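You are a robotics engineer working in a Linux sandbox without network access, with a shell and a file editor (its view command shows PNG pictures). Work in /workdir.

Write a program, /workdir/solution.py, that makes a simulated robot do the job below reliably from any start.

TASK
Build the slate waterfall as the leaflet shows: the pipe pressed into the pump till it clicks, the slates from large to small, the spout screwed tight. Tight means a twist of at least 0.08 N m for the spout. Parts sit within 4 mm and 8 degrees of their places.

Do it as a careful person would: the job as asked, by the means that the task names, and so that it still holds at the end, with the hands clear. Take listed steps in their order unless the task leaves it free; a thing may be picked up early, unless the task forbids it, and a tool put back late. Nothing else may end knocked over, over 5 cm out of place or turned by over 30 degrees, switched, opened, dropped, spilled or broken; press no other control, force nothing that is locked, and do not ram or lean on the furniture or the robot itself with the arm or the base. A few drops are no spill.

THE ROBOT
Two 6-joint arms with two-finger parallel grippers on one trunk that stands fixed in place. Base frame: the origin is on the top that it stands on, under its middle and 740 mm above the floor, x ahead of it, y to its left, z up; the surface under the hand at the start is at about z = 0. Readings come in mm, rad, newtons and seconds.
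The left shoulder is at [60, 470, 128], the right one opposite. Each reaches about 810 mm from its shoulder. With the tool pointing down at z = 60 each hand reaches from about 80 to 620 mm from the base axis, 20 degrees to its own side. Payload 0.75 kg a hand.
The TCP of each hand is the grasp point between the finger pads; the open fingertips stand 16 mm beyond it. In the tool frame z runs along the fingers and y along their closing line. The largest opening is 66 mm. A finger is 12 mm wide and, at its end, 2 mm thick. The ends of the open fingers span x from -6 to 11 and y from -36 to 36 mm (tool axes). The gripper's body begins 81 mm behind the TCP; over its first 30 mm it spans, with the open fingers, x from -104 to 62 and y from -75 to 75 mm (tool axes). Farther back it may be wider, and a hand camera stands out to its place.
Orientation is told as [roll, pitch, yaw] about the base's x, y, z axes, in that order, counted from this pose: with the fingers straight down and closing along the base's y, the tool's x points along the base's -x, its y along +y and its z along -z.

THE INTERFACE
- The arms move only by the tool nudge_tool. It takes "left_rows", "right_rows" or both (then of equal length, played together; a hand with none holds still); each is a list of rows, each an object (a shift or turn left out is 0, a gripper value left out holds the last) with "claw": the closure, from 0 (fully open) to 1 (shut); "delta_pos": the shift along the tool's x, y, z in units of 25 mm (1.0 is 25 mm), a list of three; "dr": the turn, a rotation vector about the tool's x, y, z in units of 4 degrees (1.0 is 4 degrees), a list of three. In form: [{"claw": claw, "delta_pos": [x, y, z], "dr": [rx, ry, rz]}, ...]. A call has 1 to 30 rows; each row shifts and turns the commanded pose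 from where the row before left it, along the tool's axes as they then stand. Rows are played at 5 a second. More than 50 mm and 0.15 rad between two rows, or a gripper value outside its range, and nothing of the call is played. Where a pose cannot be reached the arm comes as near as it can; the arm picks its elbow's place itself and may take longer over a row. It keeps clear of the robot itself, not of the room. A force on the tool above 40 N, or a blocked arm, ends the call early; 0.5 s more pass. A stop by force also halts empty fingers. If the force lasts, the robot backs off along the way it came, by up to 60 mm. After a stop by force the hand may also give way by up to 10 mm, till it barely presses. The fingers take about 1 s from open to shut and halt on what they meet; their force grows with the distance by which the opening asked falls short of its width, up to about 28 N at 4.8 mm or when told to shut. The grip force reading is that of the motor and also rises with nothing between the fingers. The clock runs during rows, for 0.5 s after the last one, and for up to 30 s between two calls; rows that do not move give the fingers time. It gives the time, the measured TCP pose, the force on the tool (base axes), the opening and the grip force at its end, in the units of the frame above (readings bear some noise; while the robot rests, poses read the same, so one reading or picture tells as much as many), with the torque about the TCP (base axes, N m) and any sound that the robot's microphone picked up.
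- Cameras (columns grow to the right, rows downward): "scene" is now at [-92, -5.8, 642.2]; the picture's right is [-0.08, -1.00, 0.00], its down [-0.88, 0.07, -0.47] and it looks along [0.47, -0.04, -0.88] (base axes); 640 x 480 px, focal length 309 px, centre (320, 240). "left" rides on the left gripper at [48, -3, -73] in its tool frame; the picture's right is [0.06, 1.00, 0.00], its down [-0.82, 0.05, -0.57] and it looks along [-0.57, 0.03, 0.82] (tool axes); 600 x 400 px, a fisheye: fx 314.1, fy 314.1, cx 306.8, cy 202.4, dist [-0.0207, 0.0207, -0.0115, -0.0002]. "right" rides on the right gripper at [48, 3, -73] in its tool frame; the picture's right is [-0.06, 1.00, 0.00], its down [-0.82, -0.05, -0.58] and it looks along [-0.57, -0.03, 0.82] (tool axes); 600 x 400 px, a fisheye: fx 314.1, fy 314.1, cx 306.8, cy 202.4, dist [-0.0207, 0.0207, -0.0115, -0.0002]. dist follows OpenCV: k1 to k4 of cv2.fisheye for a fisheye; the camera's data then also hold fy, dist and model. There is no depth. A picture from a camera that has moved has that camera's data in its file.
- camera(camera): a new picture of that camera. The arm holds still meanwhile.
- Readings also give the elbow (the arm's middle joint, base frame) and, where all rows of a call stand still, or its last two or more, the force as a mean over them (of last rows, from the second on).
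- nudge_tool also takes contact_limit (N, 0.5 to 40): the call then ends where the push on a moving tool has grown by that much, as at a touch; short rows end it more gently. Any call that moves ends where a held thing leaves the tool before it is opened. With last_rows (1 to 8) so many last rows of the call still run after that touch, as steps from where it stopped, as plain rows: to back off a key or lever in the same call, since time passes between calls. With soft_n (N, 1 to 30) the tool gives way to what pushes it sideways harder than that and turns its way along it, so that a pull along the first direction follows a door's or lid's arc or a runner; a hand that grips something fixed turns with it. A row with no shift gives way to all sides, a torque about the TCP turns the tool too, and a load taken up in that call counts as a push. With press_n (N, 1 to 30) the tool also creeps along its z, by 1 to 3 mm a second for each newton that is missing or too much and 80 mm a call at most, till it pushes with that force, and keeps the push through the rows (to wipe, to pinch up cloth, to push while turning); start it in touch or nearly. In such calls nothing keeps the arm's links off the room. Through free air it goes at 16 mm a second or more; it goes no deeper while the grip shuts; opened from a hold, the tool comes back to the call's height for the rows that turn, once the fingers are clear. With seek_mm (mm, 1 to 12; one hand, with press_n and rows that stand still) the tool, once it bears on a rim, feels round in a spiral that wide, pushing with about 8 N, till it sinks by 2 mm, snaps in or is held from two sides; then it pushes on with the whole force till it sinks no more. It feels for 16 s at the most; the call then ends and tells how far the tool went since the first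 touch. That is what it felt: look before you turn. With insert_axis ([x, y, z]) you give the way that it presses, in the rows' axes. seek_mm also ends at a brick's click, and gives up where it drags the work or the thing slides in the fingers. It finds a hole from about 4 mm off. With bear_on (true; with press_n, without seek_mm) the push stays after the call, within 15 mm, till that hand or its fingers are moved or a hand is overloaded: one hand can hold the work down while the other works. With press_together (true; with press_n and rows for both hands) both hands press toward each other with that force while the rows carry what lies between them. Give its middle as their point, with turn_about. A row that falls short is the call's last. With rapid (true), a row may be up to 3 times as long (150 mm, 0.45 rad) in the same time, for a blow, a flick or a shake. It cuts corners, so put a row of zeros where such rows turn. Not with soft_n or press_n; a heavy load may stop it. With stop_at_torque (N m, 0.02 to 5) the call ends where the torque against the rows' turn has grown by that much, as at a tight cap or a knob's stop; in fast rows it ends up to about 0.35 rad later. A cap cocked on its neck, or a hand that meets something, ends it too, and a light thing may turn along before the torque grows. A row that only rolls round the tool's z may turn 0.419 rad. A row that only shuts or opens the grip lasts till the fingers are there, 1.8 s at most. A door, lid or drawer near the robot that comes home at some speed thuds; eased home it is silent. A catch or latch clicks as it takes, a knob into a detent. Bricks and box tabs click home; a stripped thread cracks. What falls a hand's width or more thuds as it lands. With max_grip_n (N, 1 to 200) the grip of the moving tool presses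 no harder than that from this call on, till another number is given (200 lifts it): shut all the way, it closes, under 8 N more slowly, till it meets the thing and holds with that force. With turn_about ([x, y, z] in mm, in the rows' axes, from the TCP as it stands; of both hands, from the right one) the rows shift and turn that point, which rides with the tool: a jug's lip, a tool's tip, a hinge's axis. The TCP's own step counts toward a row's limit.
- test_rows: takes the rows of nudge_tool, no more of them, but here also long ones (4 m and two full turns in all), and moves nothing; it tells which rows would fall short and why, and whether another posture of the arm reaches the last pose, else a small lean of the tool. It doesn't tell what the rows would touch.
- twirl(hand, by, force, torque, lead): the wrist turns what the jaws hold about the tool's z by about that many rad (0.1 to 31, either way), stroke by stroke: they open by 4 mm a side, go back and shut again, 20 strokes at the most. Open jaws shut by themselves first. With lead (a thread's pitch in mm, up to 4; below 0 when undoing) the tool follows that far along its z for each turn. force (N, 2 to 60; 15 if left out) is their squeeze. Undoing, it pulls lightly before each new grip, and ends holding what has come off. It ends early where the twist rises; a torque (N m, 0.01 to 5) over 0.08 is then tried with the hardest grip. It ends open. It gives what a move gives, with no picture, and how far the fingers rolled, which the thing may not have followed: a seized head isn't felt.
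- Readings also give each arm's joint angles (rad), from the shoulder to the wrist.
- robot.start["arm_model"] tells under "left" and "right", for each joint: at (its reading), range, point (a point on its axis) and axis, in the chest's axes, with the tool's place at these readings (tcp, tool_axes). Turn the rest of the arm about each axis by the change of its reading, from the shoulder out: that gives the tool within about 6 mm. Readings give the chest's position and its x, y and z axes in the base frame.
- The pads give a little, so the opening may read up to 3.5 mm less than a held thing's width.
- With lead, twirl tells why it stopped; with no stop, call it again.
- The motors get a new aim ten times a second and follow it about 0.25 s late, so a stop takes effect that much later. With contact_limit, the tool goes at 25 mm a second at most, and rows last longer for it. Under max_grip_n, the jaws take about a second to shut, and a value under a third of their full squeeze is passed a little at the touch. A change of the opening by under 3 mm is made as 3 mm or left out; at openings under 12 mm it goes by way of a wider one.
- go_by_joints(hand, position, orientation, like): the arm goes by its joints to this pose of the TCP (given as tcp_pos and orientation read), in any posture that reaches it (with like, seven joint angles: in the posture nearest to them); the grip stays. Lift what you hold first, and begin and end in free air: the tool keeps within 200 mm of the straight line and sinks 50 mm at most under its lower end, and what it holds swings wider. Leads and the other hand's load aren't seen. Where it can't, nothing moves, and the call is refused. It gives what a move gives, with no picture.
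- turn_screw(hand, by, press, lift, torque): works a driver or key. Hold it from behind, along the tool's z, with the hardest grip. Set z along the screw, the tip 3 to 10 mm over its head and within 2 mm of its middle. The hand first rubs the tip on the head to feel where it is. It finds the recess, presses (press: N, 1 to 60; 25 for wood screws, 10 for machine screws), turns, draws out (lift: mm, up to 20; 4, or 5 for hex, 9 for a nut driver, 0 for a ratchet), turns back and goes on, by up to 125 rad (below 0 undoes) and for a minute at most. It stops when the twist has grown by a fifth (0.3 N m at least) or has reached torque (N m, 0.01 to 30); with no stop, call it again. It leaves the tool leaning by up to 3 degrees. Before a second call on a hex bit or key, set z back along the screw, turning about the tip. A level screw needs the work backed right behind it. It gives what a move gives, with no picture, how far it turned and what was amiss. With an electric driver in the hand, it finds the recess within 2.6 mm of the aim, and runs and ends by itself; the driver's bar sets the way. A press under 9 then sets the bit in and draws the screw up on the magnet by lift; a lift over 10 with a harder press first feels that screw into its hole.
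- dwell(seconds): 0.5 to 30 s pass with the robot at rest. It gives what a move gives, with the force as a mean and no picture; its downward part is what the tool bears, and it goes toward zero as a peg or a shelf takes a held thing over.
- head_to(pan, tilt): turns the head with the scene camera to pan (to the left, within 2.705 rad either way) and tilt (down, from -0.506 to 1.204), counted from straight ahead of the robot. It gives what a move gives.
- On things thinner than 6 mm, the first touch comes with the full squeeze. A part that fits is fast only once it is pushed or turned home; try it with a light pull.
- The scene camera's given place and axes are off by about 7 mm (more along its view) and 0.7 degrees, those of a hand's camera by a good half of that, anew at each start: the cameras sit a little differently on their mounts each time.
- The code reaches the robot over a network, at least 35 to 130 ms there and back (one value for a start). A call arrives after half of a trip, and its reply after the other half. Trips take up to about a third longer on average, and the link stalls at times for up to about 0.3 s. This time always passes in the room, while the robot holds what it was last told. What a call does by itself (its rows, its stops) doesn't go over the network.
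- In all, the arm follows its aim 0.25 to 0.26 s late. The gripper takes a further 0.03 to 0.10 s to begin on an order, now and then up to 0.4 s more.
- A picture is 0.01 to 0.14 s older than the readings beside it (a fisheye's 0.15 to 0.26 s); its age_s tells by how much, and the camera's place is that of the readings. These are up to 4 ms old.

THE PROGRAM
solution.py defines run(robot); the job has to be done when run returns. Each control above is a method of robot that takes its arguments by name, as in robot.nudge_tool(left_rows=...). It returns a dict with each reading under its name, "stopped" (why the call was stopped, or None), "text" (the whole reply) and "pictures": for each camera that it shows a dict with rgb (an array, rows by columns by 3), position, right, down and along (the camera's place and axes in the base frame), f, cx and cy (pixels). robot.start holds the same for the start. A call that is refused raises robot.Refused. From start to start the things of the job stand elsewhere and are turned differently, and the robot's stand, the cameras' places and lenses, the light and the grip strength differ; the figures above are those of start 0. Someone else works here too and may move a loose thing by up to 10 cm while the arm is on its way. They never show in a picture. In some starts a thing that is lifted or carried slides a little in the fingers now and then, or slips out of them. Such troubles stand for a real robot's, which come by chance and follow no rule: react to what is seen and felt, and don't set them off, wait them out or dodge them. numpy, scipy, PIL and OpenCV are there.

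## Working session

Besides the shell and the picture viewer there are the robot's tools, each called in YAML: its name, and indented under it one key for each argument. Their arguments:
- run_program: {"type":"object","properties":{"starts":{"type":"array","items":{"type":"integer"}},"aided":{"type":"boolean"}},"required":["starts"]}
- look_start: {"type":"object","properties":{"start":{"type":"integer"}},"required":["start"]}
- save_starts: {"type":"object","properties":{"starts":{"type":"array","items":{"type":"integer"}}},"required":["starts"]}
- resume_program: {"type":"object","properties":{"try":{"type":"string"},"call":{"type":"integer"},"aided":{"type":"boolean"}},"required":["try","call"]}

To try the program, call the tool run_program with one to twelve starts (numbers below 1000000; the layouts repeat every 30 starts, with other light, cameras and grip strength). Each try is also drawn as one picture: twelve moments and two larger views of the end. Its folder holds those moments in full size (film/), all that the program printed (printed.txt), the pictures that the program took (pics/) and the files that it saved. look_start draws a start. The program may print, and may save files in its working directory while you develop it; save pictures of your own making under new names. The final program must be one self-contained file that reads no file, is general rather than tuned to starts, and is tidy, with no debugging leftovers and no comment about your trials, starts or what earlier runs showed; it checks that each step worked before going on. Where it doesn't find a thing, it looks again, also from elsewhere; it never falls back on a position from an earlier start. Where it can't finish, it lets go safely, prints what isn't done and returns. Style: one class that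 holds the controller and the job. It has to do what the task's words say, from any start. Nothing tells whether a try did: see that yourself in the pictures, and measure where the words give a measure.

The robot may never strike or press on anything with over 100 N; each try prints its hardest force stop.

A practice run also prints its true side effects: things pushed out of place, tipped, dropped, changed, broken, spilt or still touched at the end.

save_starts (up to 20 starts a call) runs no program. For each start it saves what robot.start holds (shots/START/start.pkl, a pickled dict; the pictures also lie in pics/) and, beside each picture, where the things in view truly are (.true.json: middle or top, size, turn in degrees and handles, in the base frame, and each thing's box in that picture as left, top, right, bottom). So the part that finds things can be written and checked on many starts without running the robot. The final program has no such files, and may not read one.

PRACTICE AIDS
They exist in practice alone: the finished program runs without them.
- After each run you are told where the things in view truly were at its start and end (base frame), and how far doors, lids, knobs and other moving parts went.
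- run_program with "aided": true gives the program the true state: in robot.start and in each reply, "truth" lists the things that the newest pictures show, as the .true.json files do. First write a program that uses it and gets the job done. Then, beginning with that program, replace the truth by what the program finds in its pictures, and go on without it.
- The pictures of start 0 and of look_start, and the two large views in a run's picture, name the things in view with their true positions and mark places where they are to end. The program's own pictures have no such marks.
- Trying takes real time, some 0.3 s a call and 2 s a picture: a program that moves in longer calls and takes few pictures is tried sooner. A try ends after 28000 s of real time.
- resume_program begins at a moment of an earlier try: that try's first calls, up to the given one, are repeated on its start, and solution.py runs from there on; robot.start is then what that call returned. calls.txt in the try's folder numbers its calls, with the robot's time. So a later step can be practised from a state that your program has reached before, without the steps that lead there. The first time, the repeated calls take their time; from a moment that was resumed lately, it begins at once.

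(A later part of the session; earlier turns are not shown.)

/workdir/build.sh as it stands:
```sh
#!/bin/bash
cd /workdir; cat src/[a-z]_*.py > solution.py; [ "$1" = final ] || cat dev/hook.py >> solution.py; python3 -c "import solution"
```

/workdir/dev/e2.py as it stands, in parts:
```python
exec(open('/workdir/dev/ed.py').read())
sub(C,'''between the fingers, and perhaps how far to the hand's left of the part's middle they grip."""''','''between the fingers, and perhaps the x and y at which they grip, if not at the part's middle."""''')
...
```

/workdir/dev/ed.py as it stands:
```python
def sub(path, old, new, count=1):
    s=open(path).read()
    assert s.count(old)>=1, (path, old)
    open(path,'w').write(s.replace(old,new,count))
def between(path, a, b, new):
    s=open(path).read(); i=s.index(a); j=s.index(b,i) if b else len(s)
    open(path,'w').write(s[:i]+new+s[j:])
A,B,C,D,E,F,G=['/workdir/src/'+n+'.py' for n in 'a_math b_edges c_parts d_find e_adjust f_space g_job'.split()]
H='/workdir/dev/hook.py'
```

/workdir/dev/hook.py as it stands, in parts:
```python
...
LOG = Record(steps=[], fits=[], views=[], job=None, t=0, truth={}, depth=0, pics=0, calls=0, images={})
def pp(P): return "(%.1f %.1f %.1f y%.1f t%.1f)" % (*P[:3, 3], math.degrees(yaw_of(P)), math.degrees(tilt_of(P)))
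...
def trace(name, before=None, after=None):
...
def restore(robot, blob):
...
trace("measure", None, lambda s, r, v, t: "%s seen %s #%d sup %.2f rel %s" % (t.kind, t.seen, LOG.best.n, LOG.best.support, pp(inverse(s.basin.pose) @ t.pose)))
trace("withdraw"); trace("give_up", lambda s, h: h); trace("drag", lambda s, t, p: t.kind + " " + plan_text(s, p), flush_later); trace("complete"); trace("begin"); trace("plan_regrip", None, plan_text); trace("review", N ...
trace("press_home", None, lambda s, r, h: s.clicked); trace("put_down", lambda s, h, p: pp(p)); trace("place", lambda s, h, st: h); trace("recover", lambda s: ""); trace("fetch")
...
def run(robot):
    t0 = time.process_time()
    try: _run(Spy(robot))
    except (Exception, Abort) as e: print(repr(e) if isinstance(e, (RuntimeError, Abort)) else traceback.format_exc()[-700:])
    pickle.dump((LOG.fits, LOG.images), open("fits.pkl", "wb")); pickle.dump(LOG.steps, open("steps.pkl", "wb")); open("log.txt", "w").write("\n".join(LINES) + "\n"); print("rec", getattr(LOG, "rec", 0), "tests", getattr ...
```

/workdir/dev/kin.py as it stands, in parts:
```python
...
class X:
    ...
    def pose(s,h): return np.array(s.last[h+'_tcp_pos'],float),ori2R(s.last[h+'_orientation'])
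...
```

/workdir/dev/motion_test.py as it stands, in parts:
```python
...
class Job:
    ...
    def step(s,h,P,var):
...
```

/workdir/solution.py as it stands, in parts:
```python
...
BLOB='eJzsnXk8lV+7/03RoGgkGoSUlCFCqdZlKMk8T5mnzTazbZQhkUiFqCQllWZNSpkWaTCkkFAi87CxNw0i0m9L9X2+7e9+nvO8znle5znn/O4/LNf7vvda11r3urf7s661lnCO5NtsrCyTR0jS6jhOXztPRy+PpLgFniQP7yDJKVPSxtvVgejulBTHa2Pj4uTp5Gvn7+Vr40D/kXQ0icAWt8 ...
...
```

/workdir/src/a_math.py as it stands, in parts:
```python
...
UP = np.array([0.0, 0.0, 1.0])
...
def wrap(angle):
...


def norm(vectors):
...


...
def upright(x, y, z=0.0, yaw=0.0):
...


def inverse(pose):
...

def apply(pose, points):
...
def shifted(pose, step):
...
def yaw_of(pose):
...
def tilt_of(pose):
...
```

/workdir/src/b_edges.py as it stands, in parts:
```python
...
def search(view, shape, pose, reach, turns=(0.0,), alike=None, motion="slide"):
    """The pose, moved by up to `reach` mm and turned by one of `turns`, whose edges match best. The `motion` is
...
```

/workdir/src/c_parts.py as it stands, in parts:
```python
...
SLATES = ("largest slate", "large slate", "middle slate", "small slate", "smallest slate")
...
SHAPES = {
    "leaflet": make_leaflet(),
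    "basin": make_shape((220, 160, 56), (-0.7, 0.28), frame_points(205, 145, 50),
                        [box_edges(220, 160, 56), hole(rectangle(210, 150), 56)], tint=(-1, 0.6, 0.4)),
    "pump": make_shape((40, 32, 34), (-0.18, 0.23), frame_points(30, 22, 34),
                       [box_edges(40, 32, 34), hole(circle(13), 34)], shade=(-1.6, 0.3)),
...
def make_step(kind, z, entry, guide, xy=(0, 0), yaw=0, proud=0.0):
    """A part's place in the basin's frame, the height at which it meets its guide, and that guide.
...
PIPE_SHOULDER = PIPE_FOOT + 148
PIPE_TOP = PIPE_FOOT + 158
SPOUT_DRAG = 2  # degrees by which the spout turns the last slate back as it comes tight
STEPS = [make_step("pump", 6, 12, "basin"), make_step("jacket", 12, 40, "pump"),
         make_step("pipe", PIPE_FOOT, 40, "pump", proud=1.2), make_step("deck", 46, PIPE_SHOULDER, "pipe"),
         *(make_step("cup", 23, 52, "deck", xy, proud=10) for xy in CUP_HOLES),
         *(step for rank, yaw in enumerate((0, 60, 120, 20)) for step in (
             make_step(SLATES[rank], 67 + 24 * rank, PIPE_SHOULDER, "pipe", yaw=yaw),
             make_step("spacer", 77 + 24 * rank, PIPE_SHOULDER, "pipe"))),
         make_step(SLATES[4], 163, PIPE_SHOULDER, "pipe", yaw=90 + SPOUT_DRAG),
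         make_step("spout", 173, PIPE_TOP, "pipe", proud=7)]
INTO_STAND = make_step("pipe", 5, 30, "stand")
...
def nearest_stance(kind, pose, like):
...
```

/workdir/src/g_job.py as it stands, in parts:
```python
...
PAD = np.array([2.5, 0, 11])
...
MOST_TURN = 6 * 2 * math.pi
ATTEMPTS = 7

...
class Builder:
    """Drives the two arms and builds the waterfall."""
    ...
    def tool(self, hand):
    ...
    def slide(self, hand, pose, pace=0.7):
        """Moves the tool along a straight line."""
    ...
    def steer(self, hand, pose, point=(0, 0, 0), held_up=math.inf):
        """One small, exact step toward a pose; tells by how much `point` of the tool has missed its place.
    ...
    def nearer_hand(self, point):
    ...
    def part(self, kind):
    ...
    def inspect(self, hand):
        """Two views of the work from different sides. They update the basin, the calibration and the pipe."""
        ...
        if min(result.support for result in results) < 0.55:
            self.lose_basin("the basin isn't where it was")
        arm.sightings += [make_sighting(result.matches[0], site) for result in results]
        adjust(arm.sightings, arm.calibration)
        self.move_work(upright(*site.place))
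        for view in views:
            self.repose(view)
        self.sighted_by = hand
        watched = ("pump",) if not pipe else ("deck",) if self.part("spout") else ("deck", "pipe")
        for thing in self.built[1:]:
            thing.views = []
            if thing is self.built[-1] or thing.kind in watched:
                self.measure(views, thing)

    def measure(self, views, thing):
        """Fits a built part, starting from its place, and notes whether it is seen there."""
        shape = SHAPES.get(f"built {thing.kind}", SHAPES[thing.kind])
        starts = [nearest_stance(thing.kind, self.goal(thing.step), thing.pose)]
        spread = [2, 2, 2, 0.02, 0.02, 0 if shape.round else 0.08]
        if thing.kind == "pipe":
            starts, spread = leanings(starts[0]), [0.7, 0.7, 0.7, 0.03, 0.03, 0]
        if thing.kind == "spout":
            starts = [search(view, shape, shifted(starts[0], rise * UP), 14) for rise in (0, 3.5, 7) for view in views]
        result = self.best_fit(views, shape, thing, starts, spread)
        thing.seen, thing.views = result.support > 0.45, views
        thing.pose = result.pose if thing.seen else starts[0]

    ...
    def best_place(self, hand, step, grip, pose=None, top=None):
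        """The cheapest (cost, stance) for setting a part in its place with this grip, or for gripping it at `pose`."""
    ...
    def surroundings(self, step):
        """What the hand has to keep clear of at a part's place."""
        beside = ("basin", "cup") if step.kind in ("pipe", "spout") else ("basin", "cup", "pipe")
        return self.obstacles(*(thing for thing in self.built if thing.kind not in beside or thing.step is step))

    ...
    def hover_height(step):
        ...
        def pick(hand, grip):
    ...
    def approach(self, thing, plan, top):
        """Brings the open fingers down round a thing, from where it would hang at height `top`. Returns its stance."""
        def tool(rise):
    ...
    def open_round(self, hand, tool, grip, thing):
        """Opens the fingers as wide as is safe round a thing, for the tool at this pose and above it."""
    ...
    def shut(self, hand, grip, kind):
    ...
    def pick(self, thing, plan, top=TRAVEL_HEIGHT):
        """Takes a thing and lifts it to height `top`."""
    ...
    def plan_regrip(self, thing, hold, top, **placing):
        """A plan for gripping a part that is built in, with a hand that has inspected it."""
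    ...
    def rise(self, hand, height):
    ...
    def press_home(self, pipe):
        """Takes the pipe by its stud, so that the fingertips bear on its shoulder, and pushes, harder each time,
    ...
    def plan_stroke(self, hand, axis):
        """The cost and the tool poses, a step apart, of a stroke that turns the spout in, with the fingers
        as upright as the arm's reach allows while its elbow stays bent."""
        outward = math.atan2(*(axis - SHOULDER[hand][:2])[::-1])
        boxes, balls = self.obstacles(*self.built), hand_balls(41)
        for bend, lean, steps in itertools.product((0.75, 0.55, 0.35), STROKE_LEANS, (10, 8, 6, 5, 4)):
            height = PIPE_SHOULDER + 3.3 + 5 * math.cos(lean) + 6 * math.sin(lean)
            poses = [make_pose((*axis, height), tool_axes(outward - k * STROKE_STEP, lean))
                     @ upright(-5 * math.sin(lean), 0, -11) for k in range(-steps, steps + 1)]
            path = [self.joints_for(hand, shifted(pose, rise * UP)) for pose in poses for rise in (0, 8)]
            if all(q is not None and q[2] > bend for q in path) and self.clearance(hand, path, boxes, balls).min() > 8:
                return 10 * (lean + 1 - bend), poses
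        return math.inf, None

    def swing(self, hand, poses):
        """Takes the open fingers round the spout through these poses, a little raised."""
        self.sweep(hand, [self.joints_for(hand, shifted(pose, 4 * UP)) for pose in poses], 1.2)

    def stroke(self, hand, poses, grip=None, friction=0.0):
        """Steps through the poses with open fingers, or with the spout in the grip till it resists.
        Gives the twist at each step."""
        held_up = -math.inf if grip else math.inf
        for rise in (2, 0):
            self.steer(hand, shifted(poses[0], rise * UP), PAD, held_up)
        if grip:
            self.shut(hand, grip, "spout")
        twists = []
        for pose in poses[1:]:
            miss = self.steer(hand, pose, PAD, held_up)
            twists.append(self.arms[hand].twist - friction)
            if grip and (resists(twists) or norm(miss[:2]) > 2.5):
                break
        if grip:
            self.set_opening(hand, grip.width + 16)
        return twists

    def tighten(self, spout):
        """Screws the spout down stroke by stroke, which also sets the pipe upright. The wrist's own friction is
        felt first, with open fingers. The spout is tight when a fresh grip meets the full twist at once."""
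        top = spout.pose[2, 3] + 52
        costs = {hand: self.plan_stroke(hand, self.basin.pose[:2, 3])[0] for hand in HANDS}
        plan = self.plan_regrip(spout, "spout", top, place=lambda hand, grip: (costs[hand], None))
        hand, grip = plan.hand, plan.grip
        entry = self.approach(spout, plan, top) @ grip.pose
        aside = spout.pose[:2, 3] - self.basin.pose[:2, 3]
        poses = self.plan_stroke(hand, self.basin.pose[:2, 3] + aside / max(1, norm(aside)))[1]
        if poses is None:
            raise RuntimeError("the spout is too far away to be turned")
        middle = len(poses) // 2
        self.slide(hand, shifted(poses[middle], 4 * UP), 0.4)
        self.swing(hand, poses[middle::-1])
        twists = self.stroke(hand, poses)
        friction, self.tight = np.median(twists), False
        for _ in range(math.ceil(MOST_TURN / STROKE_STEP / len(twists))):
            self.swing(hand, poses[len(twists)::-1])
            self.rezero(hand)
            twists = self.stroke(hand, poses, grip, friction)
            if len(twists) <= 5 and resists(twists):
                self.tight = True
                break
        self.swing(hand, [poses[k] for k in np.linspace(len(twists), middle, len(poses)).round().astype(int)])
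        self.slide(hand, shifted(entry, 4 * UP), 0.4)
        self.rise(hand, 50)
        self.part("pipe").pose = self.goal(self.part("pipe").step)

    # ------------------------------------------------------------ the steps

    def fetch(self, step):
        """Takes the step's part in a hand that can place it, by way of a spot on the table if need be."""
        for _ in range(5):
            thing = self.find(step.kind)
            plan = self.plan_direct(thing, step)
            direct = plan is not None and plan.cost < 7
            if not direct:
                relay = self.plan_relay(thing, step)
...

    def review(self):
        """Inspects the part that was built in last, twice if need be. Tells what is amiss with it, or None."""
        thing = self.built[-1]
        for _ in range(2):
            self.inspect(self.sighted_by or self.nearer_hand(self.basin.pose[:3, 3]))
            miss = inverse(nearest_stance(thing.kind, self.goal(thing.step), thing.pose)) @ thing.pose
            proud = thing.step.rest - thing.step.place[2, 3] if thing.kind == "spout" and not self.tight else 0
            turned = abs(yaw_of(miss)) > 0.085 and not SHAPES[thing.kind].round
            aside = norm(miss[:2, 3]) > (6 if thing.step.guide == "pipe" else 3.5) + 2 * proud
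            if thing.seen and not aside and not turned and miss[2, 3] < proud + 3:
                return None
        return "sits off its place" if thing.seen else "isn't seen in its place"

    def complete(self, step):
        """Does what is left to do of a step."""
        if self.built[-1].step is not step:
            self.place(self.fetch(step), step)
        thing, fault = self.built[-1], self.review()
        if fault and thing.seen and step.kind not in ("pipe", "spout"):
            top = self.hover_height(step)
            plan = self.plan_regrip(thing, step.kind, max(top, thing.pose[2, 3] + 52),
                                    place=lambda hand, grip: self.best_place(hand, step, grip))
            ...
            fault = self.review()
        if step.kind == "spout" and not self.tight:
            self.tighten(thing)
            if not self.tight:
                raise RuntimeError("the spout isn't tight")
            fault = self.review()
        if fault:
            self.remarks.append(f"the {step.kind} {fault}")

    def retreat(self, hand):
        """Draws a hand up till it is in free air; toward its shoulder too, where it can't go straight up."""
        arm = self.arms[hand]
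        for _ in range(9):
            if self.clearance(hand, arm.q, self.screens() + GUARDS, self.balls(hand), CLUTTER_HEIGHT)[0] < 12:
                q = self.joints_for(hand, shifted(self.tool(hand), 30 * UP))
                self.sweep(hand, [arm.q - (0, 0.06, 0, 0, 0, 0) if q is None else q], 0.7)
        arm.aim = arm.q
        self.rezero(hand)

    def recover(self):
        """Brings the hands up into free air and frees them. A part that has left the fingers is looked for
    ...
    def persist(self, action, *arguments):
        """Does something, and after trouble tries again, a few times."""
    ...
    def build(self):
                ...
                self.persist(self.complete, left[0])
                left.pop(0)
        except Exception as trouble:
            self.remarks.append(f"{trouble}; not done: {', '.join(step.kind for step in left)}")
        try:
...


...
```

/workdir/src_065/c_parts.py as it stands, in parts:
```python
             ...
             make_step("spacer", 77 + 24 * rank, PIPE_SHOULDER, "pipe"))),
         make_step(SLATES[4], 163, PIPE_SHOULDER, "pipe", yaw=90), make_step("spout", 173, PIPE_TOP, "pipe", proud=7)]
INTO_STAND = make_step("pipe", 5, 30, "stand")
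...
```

resume_program:
  try: "066_start213"
  call: 1072
  aided: true

```text
start 213: the program ran to its end; ended at 1604 s after 6 calls; force stops 0; side effects: none; picture: runs/067_start213/film.png
truly, at the start (base frame, mm): waterfall basin middle [328.0, -9.0, 28.0], turned -89.0 degrees; cordless pump middle [119.0, 15.0, 17.0], turned -95.0 degrees; filter jacket middle [169.0, 91.0, 13.0], turned 152.0 degrees; basin deck middle [446.0, 365.0, 11.0], turned 157.0 degrees; largest slate middle [237.0, -225.0, 5.0], turned -70.0 degrees; spacer middle [508.0, -404.0, 7.0], turned -177.0 degrees; large slate middle [398.0, -248.0, 5.0], turned 154.0 degrees; spacer middle [375.0, -339.0, 7.0], turned -177.0 degrees; middle slate middle [617.0, -306.0, 5.0], turned 30.0 degrees; spacer middle [407.0, -164.0, 7.0], turned 41.0 degrees; small slate middle [275.0, -405.0, 5.0], turned 129.0 degrees; spacer middle [430.0, -537.0, 7.0], turned 161.0 degrees; smallest slate middle [65.0, -144.0, 5.0], turned 93.0 degrees; plant cup middle [453.0, -109.0, 33.0], turned -84.0 degrees; plant cup middle [110.0, -353.0, 33.0], turned -129.0 degrees; riser pipe middle [264.0, 284.0, 84.0], turned -118.0 degrees
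truly, at the end (base frame, mm): waterfall basin middle [328.0, -9.0, 28.0], turned -89.0 degrees; cordless pump middle [329.0, -8.0, 23.0], turned 91.0 degrees; filter jacket middle [329.0, -9.0, 25.0], turned 91.0 degrees; basin deck middle [329.0, -8.0, 57.0], turned -89.0 degrees; largest slate middle [330.0, -8.0, 72.0], turned -88.0 degrees; spacer middle [331.0, -7.0, 156.0], turned -115.0 degrees; large slate middle [330.0, -7.0, 96.0], turned -29.0 degrees; spacer middle [330.0, -7.0, 108.0], turned -84.0 degrees; middle slate middle [331.0, -7.0, 120.0], turned 31.0 degrees; spacer middle [330.0, -7.0, 84.0], turned 29.0 degrees; small slate middle [331.0, -7.0, 144.0], turned -69.0 degrees; spacer middle [330.0, -7.0, 132.0], turned -62.0 degrees; smallest slate middle [331.0, -7.0, 168.0], turned 4.0 degrees; plant cup middle [377.0, -85.0, 56.0], turned 56.0 degrees; plant cup middle [281.0, 69.0, 56.0], turned 20.0 degrees; riser pipe middle [330.0, -8.0, 105.0], turned 108.0 degrees
CRASH (most recent call last):
  File "solution.py", line 2230, in g
    try: r = f(self, *a, **k)
             ~^^^^^^^^^^^^^^^
  File "solution.py", line 2271, in tighten
    checkpoint(s, "tight"); return _tight(s, t)
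    ~~~~~~~~~~^^^^^^^^^^^^
  File "solution.py", line 2255, in checkpoint
    with open("ck_%s_%d.pkl" % (name, LOG.calls), "wb") as f: P(f).dump(d)
                                                              ~~~~~~~~~^^^
AttributeError: Can't get local object '_run.<locals>.swing'

Traceback (most recent call last):
  File "solution.py", line 2340, in run
    try: _run(Spy(robot))
         ~~~~^^^^^^^^^^^^
  File "solution.py", line 2354, in _run
    s.tighten(s.built[-1])
    ~~~~~~~~~^^^^^^^^^^^^^
  File "solution.py", line 2230, in g
    try: r = f(self, *a, **k)
             ~^^^^^^^^^^^^^^^
  File "solution.py", line 2271, in tighten
    checkpoint(s, "tight"); return _tight(s, t)
    ~~~~~~~~~~^^^^^^^^^^^^
  File "solution.py", line 2255, in checkpoint
    with open("ck_%s_%d.pkl" % (name, LOG.calls), "wb") as f: P(f).dump(d)
                                                              ~~~~~~~~~^^^
AttributeError: Can't get local object '_run.<locals>.swing'

rec 0 tests 0 END t=1604 cpu=1 pics=2
```

```bash
cd /workdir && cat > dev/exp16.py <<'E'
def _run(robot):
    s=restore(robot,BLOB); s.review()
    def tell(w):
        robot.camera(camera=s.plan.hand)
        T={t['name']:t for t in LOG.truth}
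        print(w, *['%s/%s'%(T[k]['yaw'], T[k]['centre'][2]) for k in ('smallest slate','spout') if k in T], 'z%.1f'%apply(s.tool(s.plan.hand),PAD)[2], end='; ' if w=='sw' else '\n')
    sw,st=Builder.swing,Builder.stroke
    def swing(*a): sw(*a); tell('sw')
    def stroke(*a): r=st(*a); tell('st'); return r
    Builder.swing,Builder.stroke=swing,stroke
    s.tighten(s.built[-1]); print(s.plan.hand, math.degrees(tilt_of(s.plan_stroke(s.plan.hand,s.basin.pose[:2,3])[1][0])))
E
./mkexp runs/066_start213/ck_tight_*.pkl exp16.py
```

```text
runs/066_start213/ck_tight_1072.pkl
```

resume_program:
  try: "066_start213"
  call: 1072
  aided: true

```text
start 213: the program ran to its end; ended at 1958 s after 303 calls; force stops 0; side effects: none; picture: runs/068_start213/film.png
truly, at the start (base frame, mm): waterfall basin middle [328.0, -9.0, 28.0], turned -89.0 degrees; cordless pump middle [119.0, 15.0, 17.0], turned -95.0 degrees; filter jacket middle [169.0, 91.0, 13.0], turned 152.0 degrees; basin deck middle [446.0, 365.0, 11.0], turned 157.0 degrees; largest slate middle [237.0, -225.0, 5.0], turned -70.0 degrees; spacer middle [508.0, -404.0, 7.0], turned -177.0 degrees; large slate middle [398.0, -248.0, 5.0], turned 154.0 degrees; spacer middle [375.0, -339.0, 7.0], turned -177.0 degrees; middle slate middle [617.0, -306.0, 5.0], turned 30.0 degrees; spacer middle [407.0, -164.0, 7.0], turned 41.0 degrees; small slate middle [275.0, -405.0, 5.0], turned 129.0 degrees; spacer middle [430.0, -537.0, 7.0], turned 161.0 degrees; smallest slate middle [65.0, -144.0, 5.0], turned 93.0 degrees; plant cup middle [453.0, -109.0, 33.0], turned -84.0 degrees; plant cup middle [110.0, -353.0, 33.0], turned -129.0 degrees; riser pipe middle [264.0, 284.0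, 84.0], turned -118.0 degrees
truly, at the end (base frame, mm): waterfall basin middle [328.0, -9.0, 28.0], turned -89.0 degrees; basin deck middle [329.0, -8.0, 57.0], turned -89.0 degrees; largest slate middle [329.0, -8.0, 72.0], turned -88.0 degrees; large slate middle [328.0, -8.0, 96.0], turned -29.0 degrees; middle slate middle [329.0, -8.0, 120.0], turned 31.0 degrees; small slate middle [329.0, -7.0, 144.0], turned -70.0 degrees; smallest slate middle [328.0, -7.0, 168.0], turned 5.0 degrees; plant cup middle [377.0, -85.0, 56.0], turned 55.0 degrees; plant cup middle [281.0, 69.0, 56.0], turned 20.0 degrees; spout middle [328.0, -8.0, 189.0], turned -91.0 degrees; wiper head middle [55.0, 635.0, 23.0], turned -90.0 degrees; tamper head middle [155.0, 635.0, 21.0], turned -90.0 degrees; rake head middle [105.0, 695.0, 22.0], turned -90.0 degrees; brush head middle [5.0, 695.0, 20.0], turned -90.0 degrees; spade head middle [205.0, 695.0, 26.0], turned -90.0 degrees; leaflet middle [614.0, 10.0, 133.0], turned -90.0 degrees
sw 4.0/168.0 -90.0/194.0 z187.0; st 4.0/168.0 -90.0/194.0 z183.7
sw 4.0/168.0 -90.0/194.0 z187.4; st 4.0/168.0 175.0/194.0 z181.9
sw 4.0/168.0 175.0/194.0 z186.4; st 4.0/168.0 79.0/194.0 z181.6
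sw 4.0/168.0 79.0/194.0 z186.3; st 4.0/168.0 -17.0/193.0 z182.7
sw 4.0/168.0 -17.0/193.0 z187.2; st 4.0/168.0 -112.0/193.0 z180.9
sw 4.0/168.0 -112.0/193.0 z186.7; st 4.0/168.0 152.0/193.0 z184.1
sw 4.0/168.0 152.0/193.0 z186.2; st 4.0/168.0 56.0/192.0 z182.6
sw 4.0/168.0 56.0/192.0 z187.4; st 6.0/168.0 -40.0/192.0 z183.0
sw 6.0/168.0 -40.0/192.0 z187.4; st 6.0/168.0 -136.0/192.0 z182.8
sw 6.0/168.0 -136.0/192.0 z186.2; st 6.0/168.0 128.0/191.0 z182.6
sw 6.0/168.0 128.0/191.0 z186.3; st 6.0/168.0 33.0/191.0 z183.5
sw 6.0/168.0 33.0/191.0 z186.4; st 6.0/168.0 -63.0/191.0 z181.8
sw 6.0/168.0 -63.0/191.0 z186.8; st 6.0/168.0 -158.0/190.0 z184.2
sw 6.0/168.0 -158.0/190.0 z186.8; st 6.0/168.0 106.0/190.0 z183.4
sw 6.0/168.0 106.0/190.0 z187.3; st 6.0/168.0 11.0/190.0 z181.2
sw 6.0/168.0 11.0/190.0 z187.8; st 6.0/168.0 -85.0/189.0 z182.0
sw 6.0/168.0 -85.0/189.0 z186.4; st 5.0/168.0 -91.0/189.0 z183.8
sw 5.0/168.0 -91.0/189.0 z187.1; right 10.000000000000012
rec 0 tests 0 END t=1958 cpu=2 pics=38
```

```bash
cd /workdir && python3 - <<'E'
exec(open('/workdir/dev/ed.py').read())
sub(C,'''SPOUT_DRAG = 2  # degrees by which the spout turns the last slate back as it comes tight
''','')
sub(C,'''         make_step(SLATES[4], 163, PIPE_SHOULDER, "pipe", yaw=90 + SPOUT_DRAG),
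         make_step("spout", 173, PIPE_TOP, "pipe", proud=7)]''','''         make_step(SLATES[4], 163, PIPE_SHOULDER, "pipe", yaw=90), make_step("spout", 173, PIPE_TOP, "pipe", proud=7)]''')
sub(G,'''("deck",) if self.part("spout") else''','''("deck", SLATES[-1]) if self.part("spout") else''')
sub(G,'''        if thing.kind == "spout":
            starts = [search(''','''        if thing.kind in SLATES:
            starts = [starts[0] @ upright(0, 0, 0, yaw) for yaw in (0, 0.15, -0.15, 0.3, -0.3)]
        if thing.kind == "spout":
            starts = [search(''')
sub(G,'''else ("basin", "cup", "pipe")''','''else ("basin", "cup", "pipe", "spout")''')
sub(G,'PIPE_SHOULDER + 3.3 + 5','PIPE_SHOULDER + 4.3 + 5')
sub(G,'''shifted(pose, 4 * UP)) for pose in poses], 1.2)''','''shifted(pose, 5 * UP)) for pose in poses], 1.2)''')
sub(G,'''        for rise in (2, 0):
            self.steer(hand, shifted(poses[0], rise * UP), PAD, held_up)
''','''        for rise in (2, 0, 0, 0):
            if abs(self.steer(hand, shifted(poses[0], rise * UP), PAD, held_up)[2]) < 1.3 and not rise:
                break
''')
sub(G,'''        self.slide(hand, shifted(poses[middle], 4 * UP), 0.4)''','''        self.slide(hand, shifted(poses[middle], 5 * UP), 0.4)''')
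sub(G,'''        self.slide(hand, shifted(entry, 4 * UP), 0.4)''','''        self.slide(hand, shifted(entry, 5 * UP), 0.4)''')
sub(G,'''    # ------------------------------------------------------------ the steps
''','''    def turn_back(self, slate):
        """Takes the top slate, which lies loose under the spout, by its sides and turns it to its place."""
        top = slate.pose[2, 3] + 60
        plan = self.plan_regrip(slate, slate.kind, top)
        start = self.approach(slate, plan, top)
        self.shut(plan.hand, plan.grip, slate.kind)
        goal = nearest_stance(slate.kind, self.goal(slate.step), start)
        for yaw in np.linspace(wrap(yaw_of(start) - yaw_of(goal)), 0, 5)[1:]:
            self.steer(plan.hand, goal @ upright(0, 0, 0, yaw) @ plan.grip.pose, PAD, -math.inf)
        self.open_round(plan.hand, self.tool(plan.hand), plan.grip, slate)
        self.rise(plan.hand, 60)

    # ------------------------------------------------------------ the steps
''')
between(G,'    def review(self):','    def retreat(self','''    def review(self, thing):
        """Inspects a part at the top of the work, twice if need be. Tells what is amiss with it, or None."""
        for _ in range(2):
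            self.inspect(self.sighted_by or self.nearer_hand(self.basin.pose[:3, 3]))
            miss = inverse(nearest_stance(thing.kind, self.goal(thing.step), thing.pose)) @ thing.pose
            proud = thing.step.rest - thing.step.place[2, 3] if thing.kind == "spout" and not self.tight else 0
            turned = abs(yaw_of(miss)) > 0.085 and not SHAPES[thing.kind].round
            aside = norm(miss[:2, 3]) > (6 if thing.step.guide == "pipe" and not self.tight else 3.5) + 2 * proud
            if thing.seen and not aside and not turned and miss[2, 3] < proud + 3:
                return None
        return "sits off its place" if thing.seen else "isn't seen in its place"

    def complete(self, step):
        """Does what is left to do of a step."""
        if self.built[-1].step is not step:
            self.place(self.fetch(step), step)
        thing = self.built[-1]
        fault = self.review(thing)
        if fault and thing.seen and step.kind not in ("pipe", "spout"):
            top = self.hover_height(step)
            plan = self.plan_regrip(thing, step.kind, max(top, thing.pose[2, 3] + 52),
                                    place=lambda hand, grip: self.best_place(hand, step, grip))
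            self.pick(thing, plan, top)
            self.place(plan.hand, step)
            fault = self.review(self.built[-1])
        if step.kind == "pipe" and not self.clicked:
            self.press_home(thing)
            if not self.clicked:
                raise RuntimeError("the pipe hasn't clicked")
            fault = self.review(thing)
        if step.kind == "spout":
            fault = self.finish(thing, self.built[-2])
        if fault:
            self.remarks.append(f"the {step.kind} {fault}")

    def finish(self, spout, slate):
        """Tightens the spout and puts right what that has disturbed. Tells what is amiss with the spout, or None."""
        for _ in range(2):
            self.tighten(spout)
            if not self.tight:
                raise RuntimeError("the spout isn't tight")
            fault = self.review(spout)
            if not fault or not spout.seen:
                break
        for turns_left in (2, 1, 0):
            slate_fault = self.review(slate)
            if not slate_fault or not slate.seen or not turns_left:
                break
            self.turn_back(slate)
        if slate_fault:
            self.remarks.append(f"the {slate.kind} {slate_fault}")
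        return fault

''')
sub(H,'trace("review", None, lambda s, r: r and "FAULT " + r)','trace("review", None, lambda s, r, t: r and "FAULT " + r); trace("turn_back", lambda s, t: pp(t.pose), flush_later)')
E
grep -n "self.tight" src/g_job.py
```

```text
60:        self.clicked = self.tight = False
1082:        friction, self.tight = np.median(twists), False
1088:                self.tight = True
1141:            proud = thing.step.rest - thing.step.place[2, 3] if thing.kind == "spout" and not self.tight else 0
1143:            aside = norm(miss[:2, 3]) > (6 if thing.step.guide == "pipe" and not self.tight else 3.5) + 2 * proud
1174:            self.tighten(spout)
1175:            if not self.tight:
```

```bash
cd /workdir && python3 - <<'E'
exec(open('/workdir/dev/ed.py').read())
between(G,'''        if step.kind == "spout":
            fault = self.finish(''','    def retreat(self','''        if step.kind == "spout" and not self.tight:
            self.tighten(thing)
            fault = self.review(thing)
            self.tight &= not (fault and thing.seen)
            if not self.tight:
                raise RuntimeError(f"the spout {fault or 'is loose'}")
        if fault:
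            self.remarks.append(f"the {step.kind} {fault}")

    def align(self, slate):
        """Sees whether the tightening has turned the top slate, and turns it back if so."""
        fault = self.review(slate)
        if fault and slate.seen:
            self.turn_back(slate)
            fault = self.review(slate)
        if fault:
            raise RuntimeError(f"the {slate.kind} {fault}")

''')
sub(G,'''                left.pop(0)
''','''                left.pop(0)
            self.persist(self.align, self.part(SLATES[-1]))
''')
sub(G,'''            self.remarks.append(f"{trouble}; not done: {', '.join(step.kind for step in left)}")''',
'''            self.remarks += [str(trouble), *(f"not done: {step.kind}" for step in left)]''')
sub(H,'trace("withdraw");','trace("withdraw"); trace("align");')
E
cat > dev/exp17.py <<'E'
def _run(robot):
    s=restore(robot,BLOB); s.setbacks=[]
    s.persist(s.complete, STEPS[-1])
    slate=s.part(SLATES[-1]); true=STEPS[-2].place.copy()
    for off in (12,-17,7):
        STEPS[-2].place=true@upright(0,0,0,math.radians(off)); s.persist(s.align, slate)
        print(off,[(t['name'],t['yaw'],t['centre']) for t in LOG.truth if t['name'] in('smallest slate','spout')])
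    STEPS[-2].place=true; s.persist(s.align, slate); s.persist(s.withdraw); print(s.remarks)
E
./mkexp runs/066_start213/ck_tight_*.pkl exp17.py
```

```text
runs/066_start213/ck_tight_1072.pkl
```

resume_program:
  try: "066_start213"
  call: 1072
  aided: true

```text
start 213: the program ran to its end; ended at 2298 s after 473 calls; force stops 0; side effects: none; picture: runs/069_start213/film.png
truly, at the start (base frame, mm): waterfall basin middle [328.0, -9.0, 28.0], turned -89.0 degrees; cordless pump middle [119.0, 15.0, 17.0], turned -95.0 degrees; filter jacket middle [169.0, 91.0, 13.0], turned 152.0 degrees; basin deck middle [446.0, 365.0, 11.0], turned 157.0 degrees; largest slate middle [237.0, -225.0, 5.0], turned -70.0 degrees; spacer middle [508.0, -404.0, 7.0], turned -177.0 degrees; large slate middle [398.0, -248.0, 5.0], turned 154.0 degrees; spacer middle [375.0, -339.0, 7.0], turned -177.0 degrees; middle slate middle [617.0, -306.0, 5.0], turned 30.0 degrees; spacer middle [407.0, -164.0, 7.0], turned 41.0 degrees; small slate middle [275.0, -405.0, 5.0], turned 129.0 degrees; spacer middle [430.0, -537.0, 7.0], turned 161.0 degrees; smallest slate middle [65.0, -144.0, 5.0], turned 93.0 degrees; plant cup middle [453.0, -109.0, 33.0], turned -84.0 degrees; plant cup middle [110.0, -353.0, 33.0], turned -129.0 degrees; riser pipe middle [264.0, 284.0, 84.0], turned -118.0 degrees
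truly, at the end (base frame, mm): waterfall basin middle [328.0, -9.0, 28.0], turned -89.0 degrees; basin deck middle [329.0, -8.0, 57.0], turned -89.0 degrees; largest slate middle [329.0, -8.0, 72.0], turned -89.0 degrees; spacer middle [329.0, -8.0, 156.0], turned -115.0 degrees; large slate middle [328.0, -8.0, 96.0], turned -30.0 degrees; middle slate middle [329.0, -8.0, 120.0], turned 31.0 degrees; small slate middle [329.0, -8.0, 144.0], turned -69.0 degrees; smallest slate middle [329.0, -8.0, 168.0], turned 4.0 degrees; plant cup middle [377.0, -85.0, 56.0], turned 56.0 degrees; plant cup middle [281.0, 69.0, 56.0], turned 20.0 degrees; spout middle [329.0, -8.0, 189.0], turned -90.0 degrees; wiper head middle [55.0, 635.0, 23.0], turned -90.0 degrees; rake head middle [105.0, 695.0, 22.0], turned -90.0 degrees; brush head middle [5.0, 695.0, 20.0], turned -90.0 degrees; cottage middle [250.0, -685.0, 26.0], turned -90.0 degrees; cottage roof middle [250.0, -590.0, 16.0], turned -90.0 degrees
12 [('smallest slate', 12.0, [327.0, -8.0, 168.0]), ('spout', -91.0, [328.0, -8.0, 189.0])]
-17 [('smallest slate', -12.0, [328.0, -9.0, 168.0]), ('spout', -91.0, [328.0, -9.0, 189.0])]
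7 [('smallest slate', 6.0, [328.0, -8.0, 168.0]), ('spout', -90.0, [328.0, -8.0, 189.0])]
[]
rec 1 tests 0 END t=2298 cpu=13 pics=39
```

```bash
cd /workdir && python3 - <<'E'
exec(open('/workdir/dev/ed.py').read())
sub(G,'''        for yaw in np.linspace(wrap(yaw_of(start) - yaw_of(goal)), 0, 5)[1:]:
''','''        error = wrap(yaw_of(start) - yaw_of(goal))
        for yaw in np.linspace(error, -math.copysign(GRIP_SLACK, error), 5)[1:]:
''')
sub(G,'''ATTEMPTS = 7''','''GRIP_SLACK = math.radians(2)
ATTEMPTS = 7''')
sub(H,'''"END t=%.0f cpu=%.0f pics=%d" % (LOG.t, time.process_time() - t0, LOG.pics))''','''"END t=%.0f cpu=%.0f pics=%d mem=%d" % (LOG.t, time.process_time() - t0, LOG.pics, __import__("resource").getrusage(0).ru_maxrss // 1000))''')
E
./build.sh; rm -rf runs/0[0-4]*/pics runs/0[0-4]*/fits.pkl
```

```text
(no output)
```

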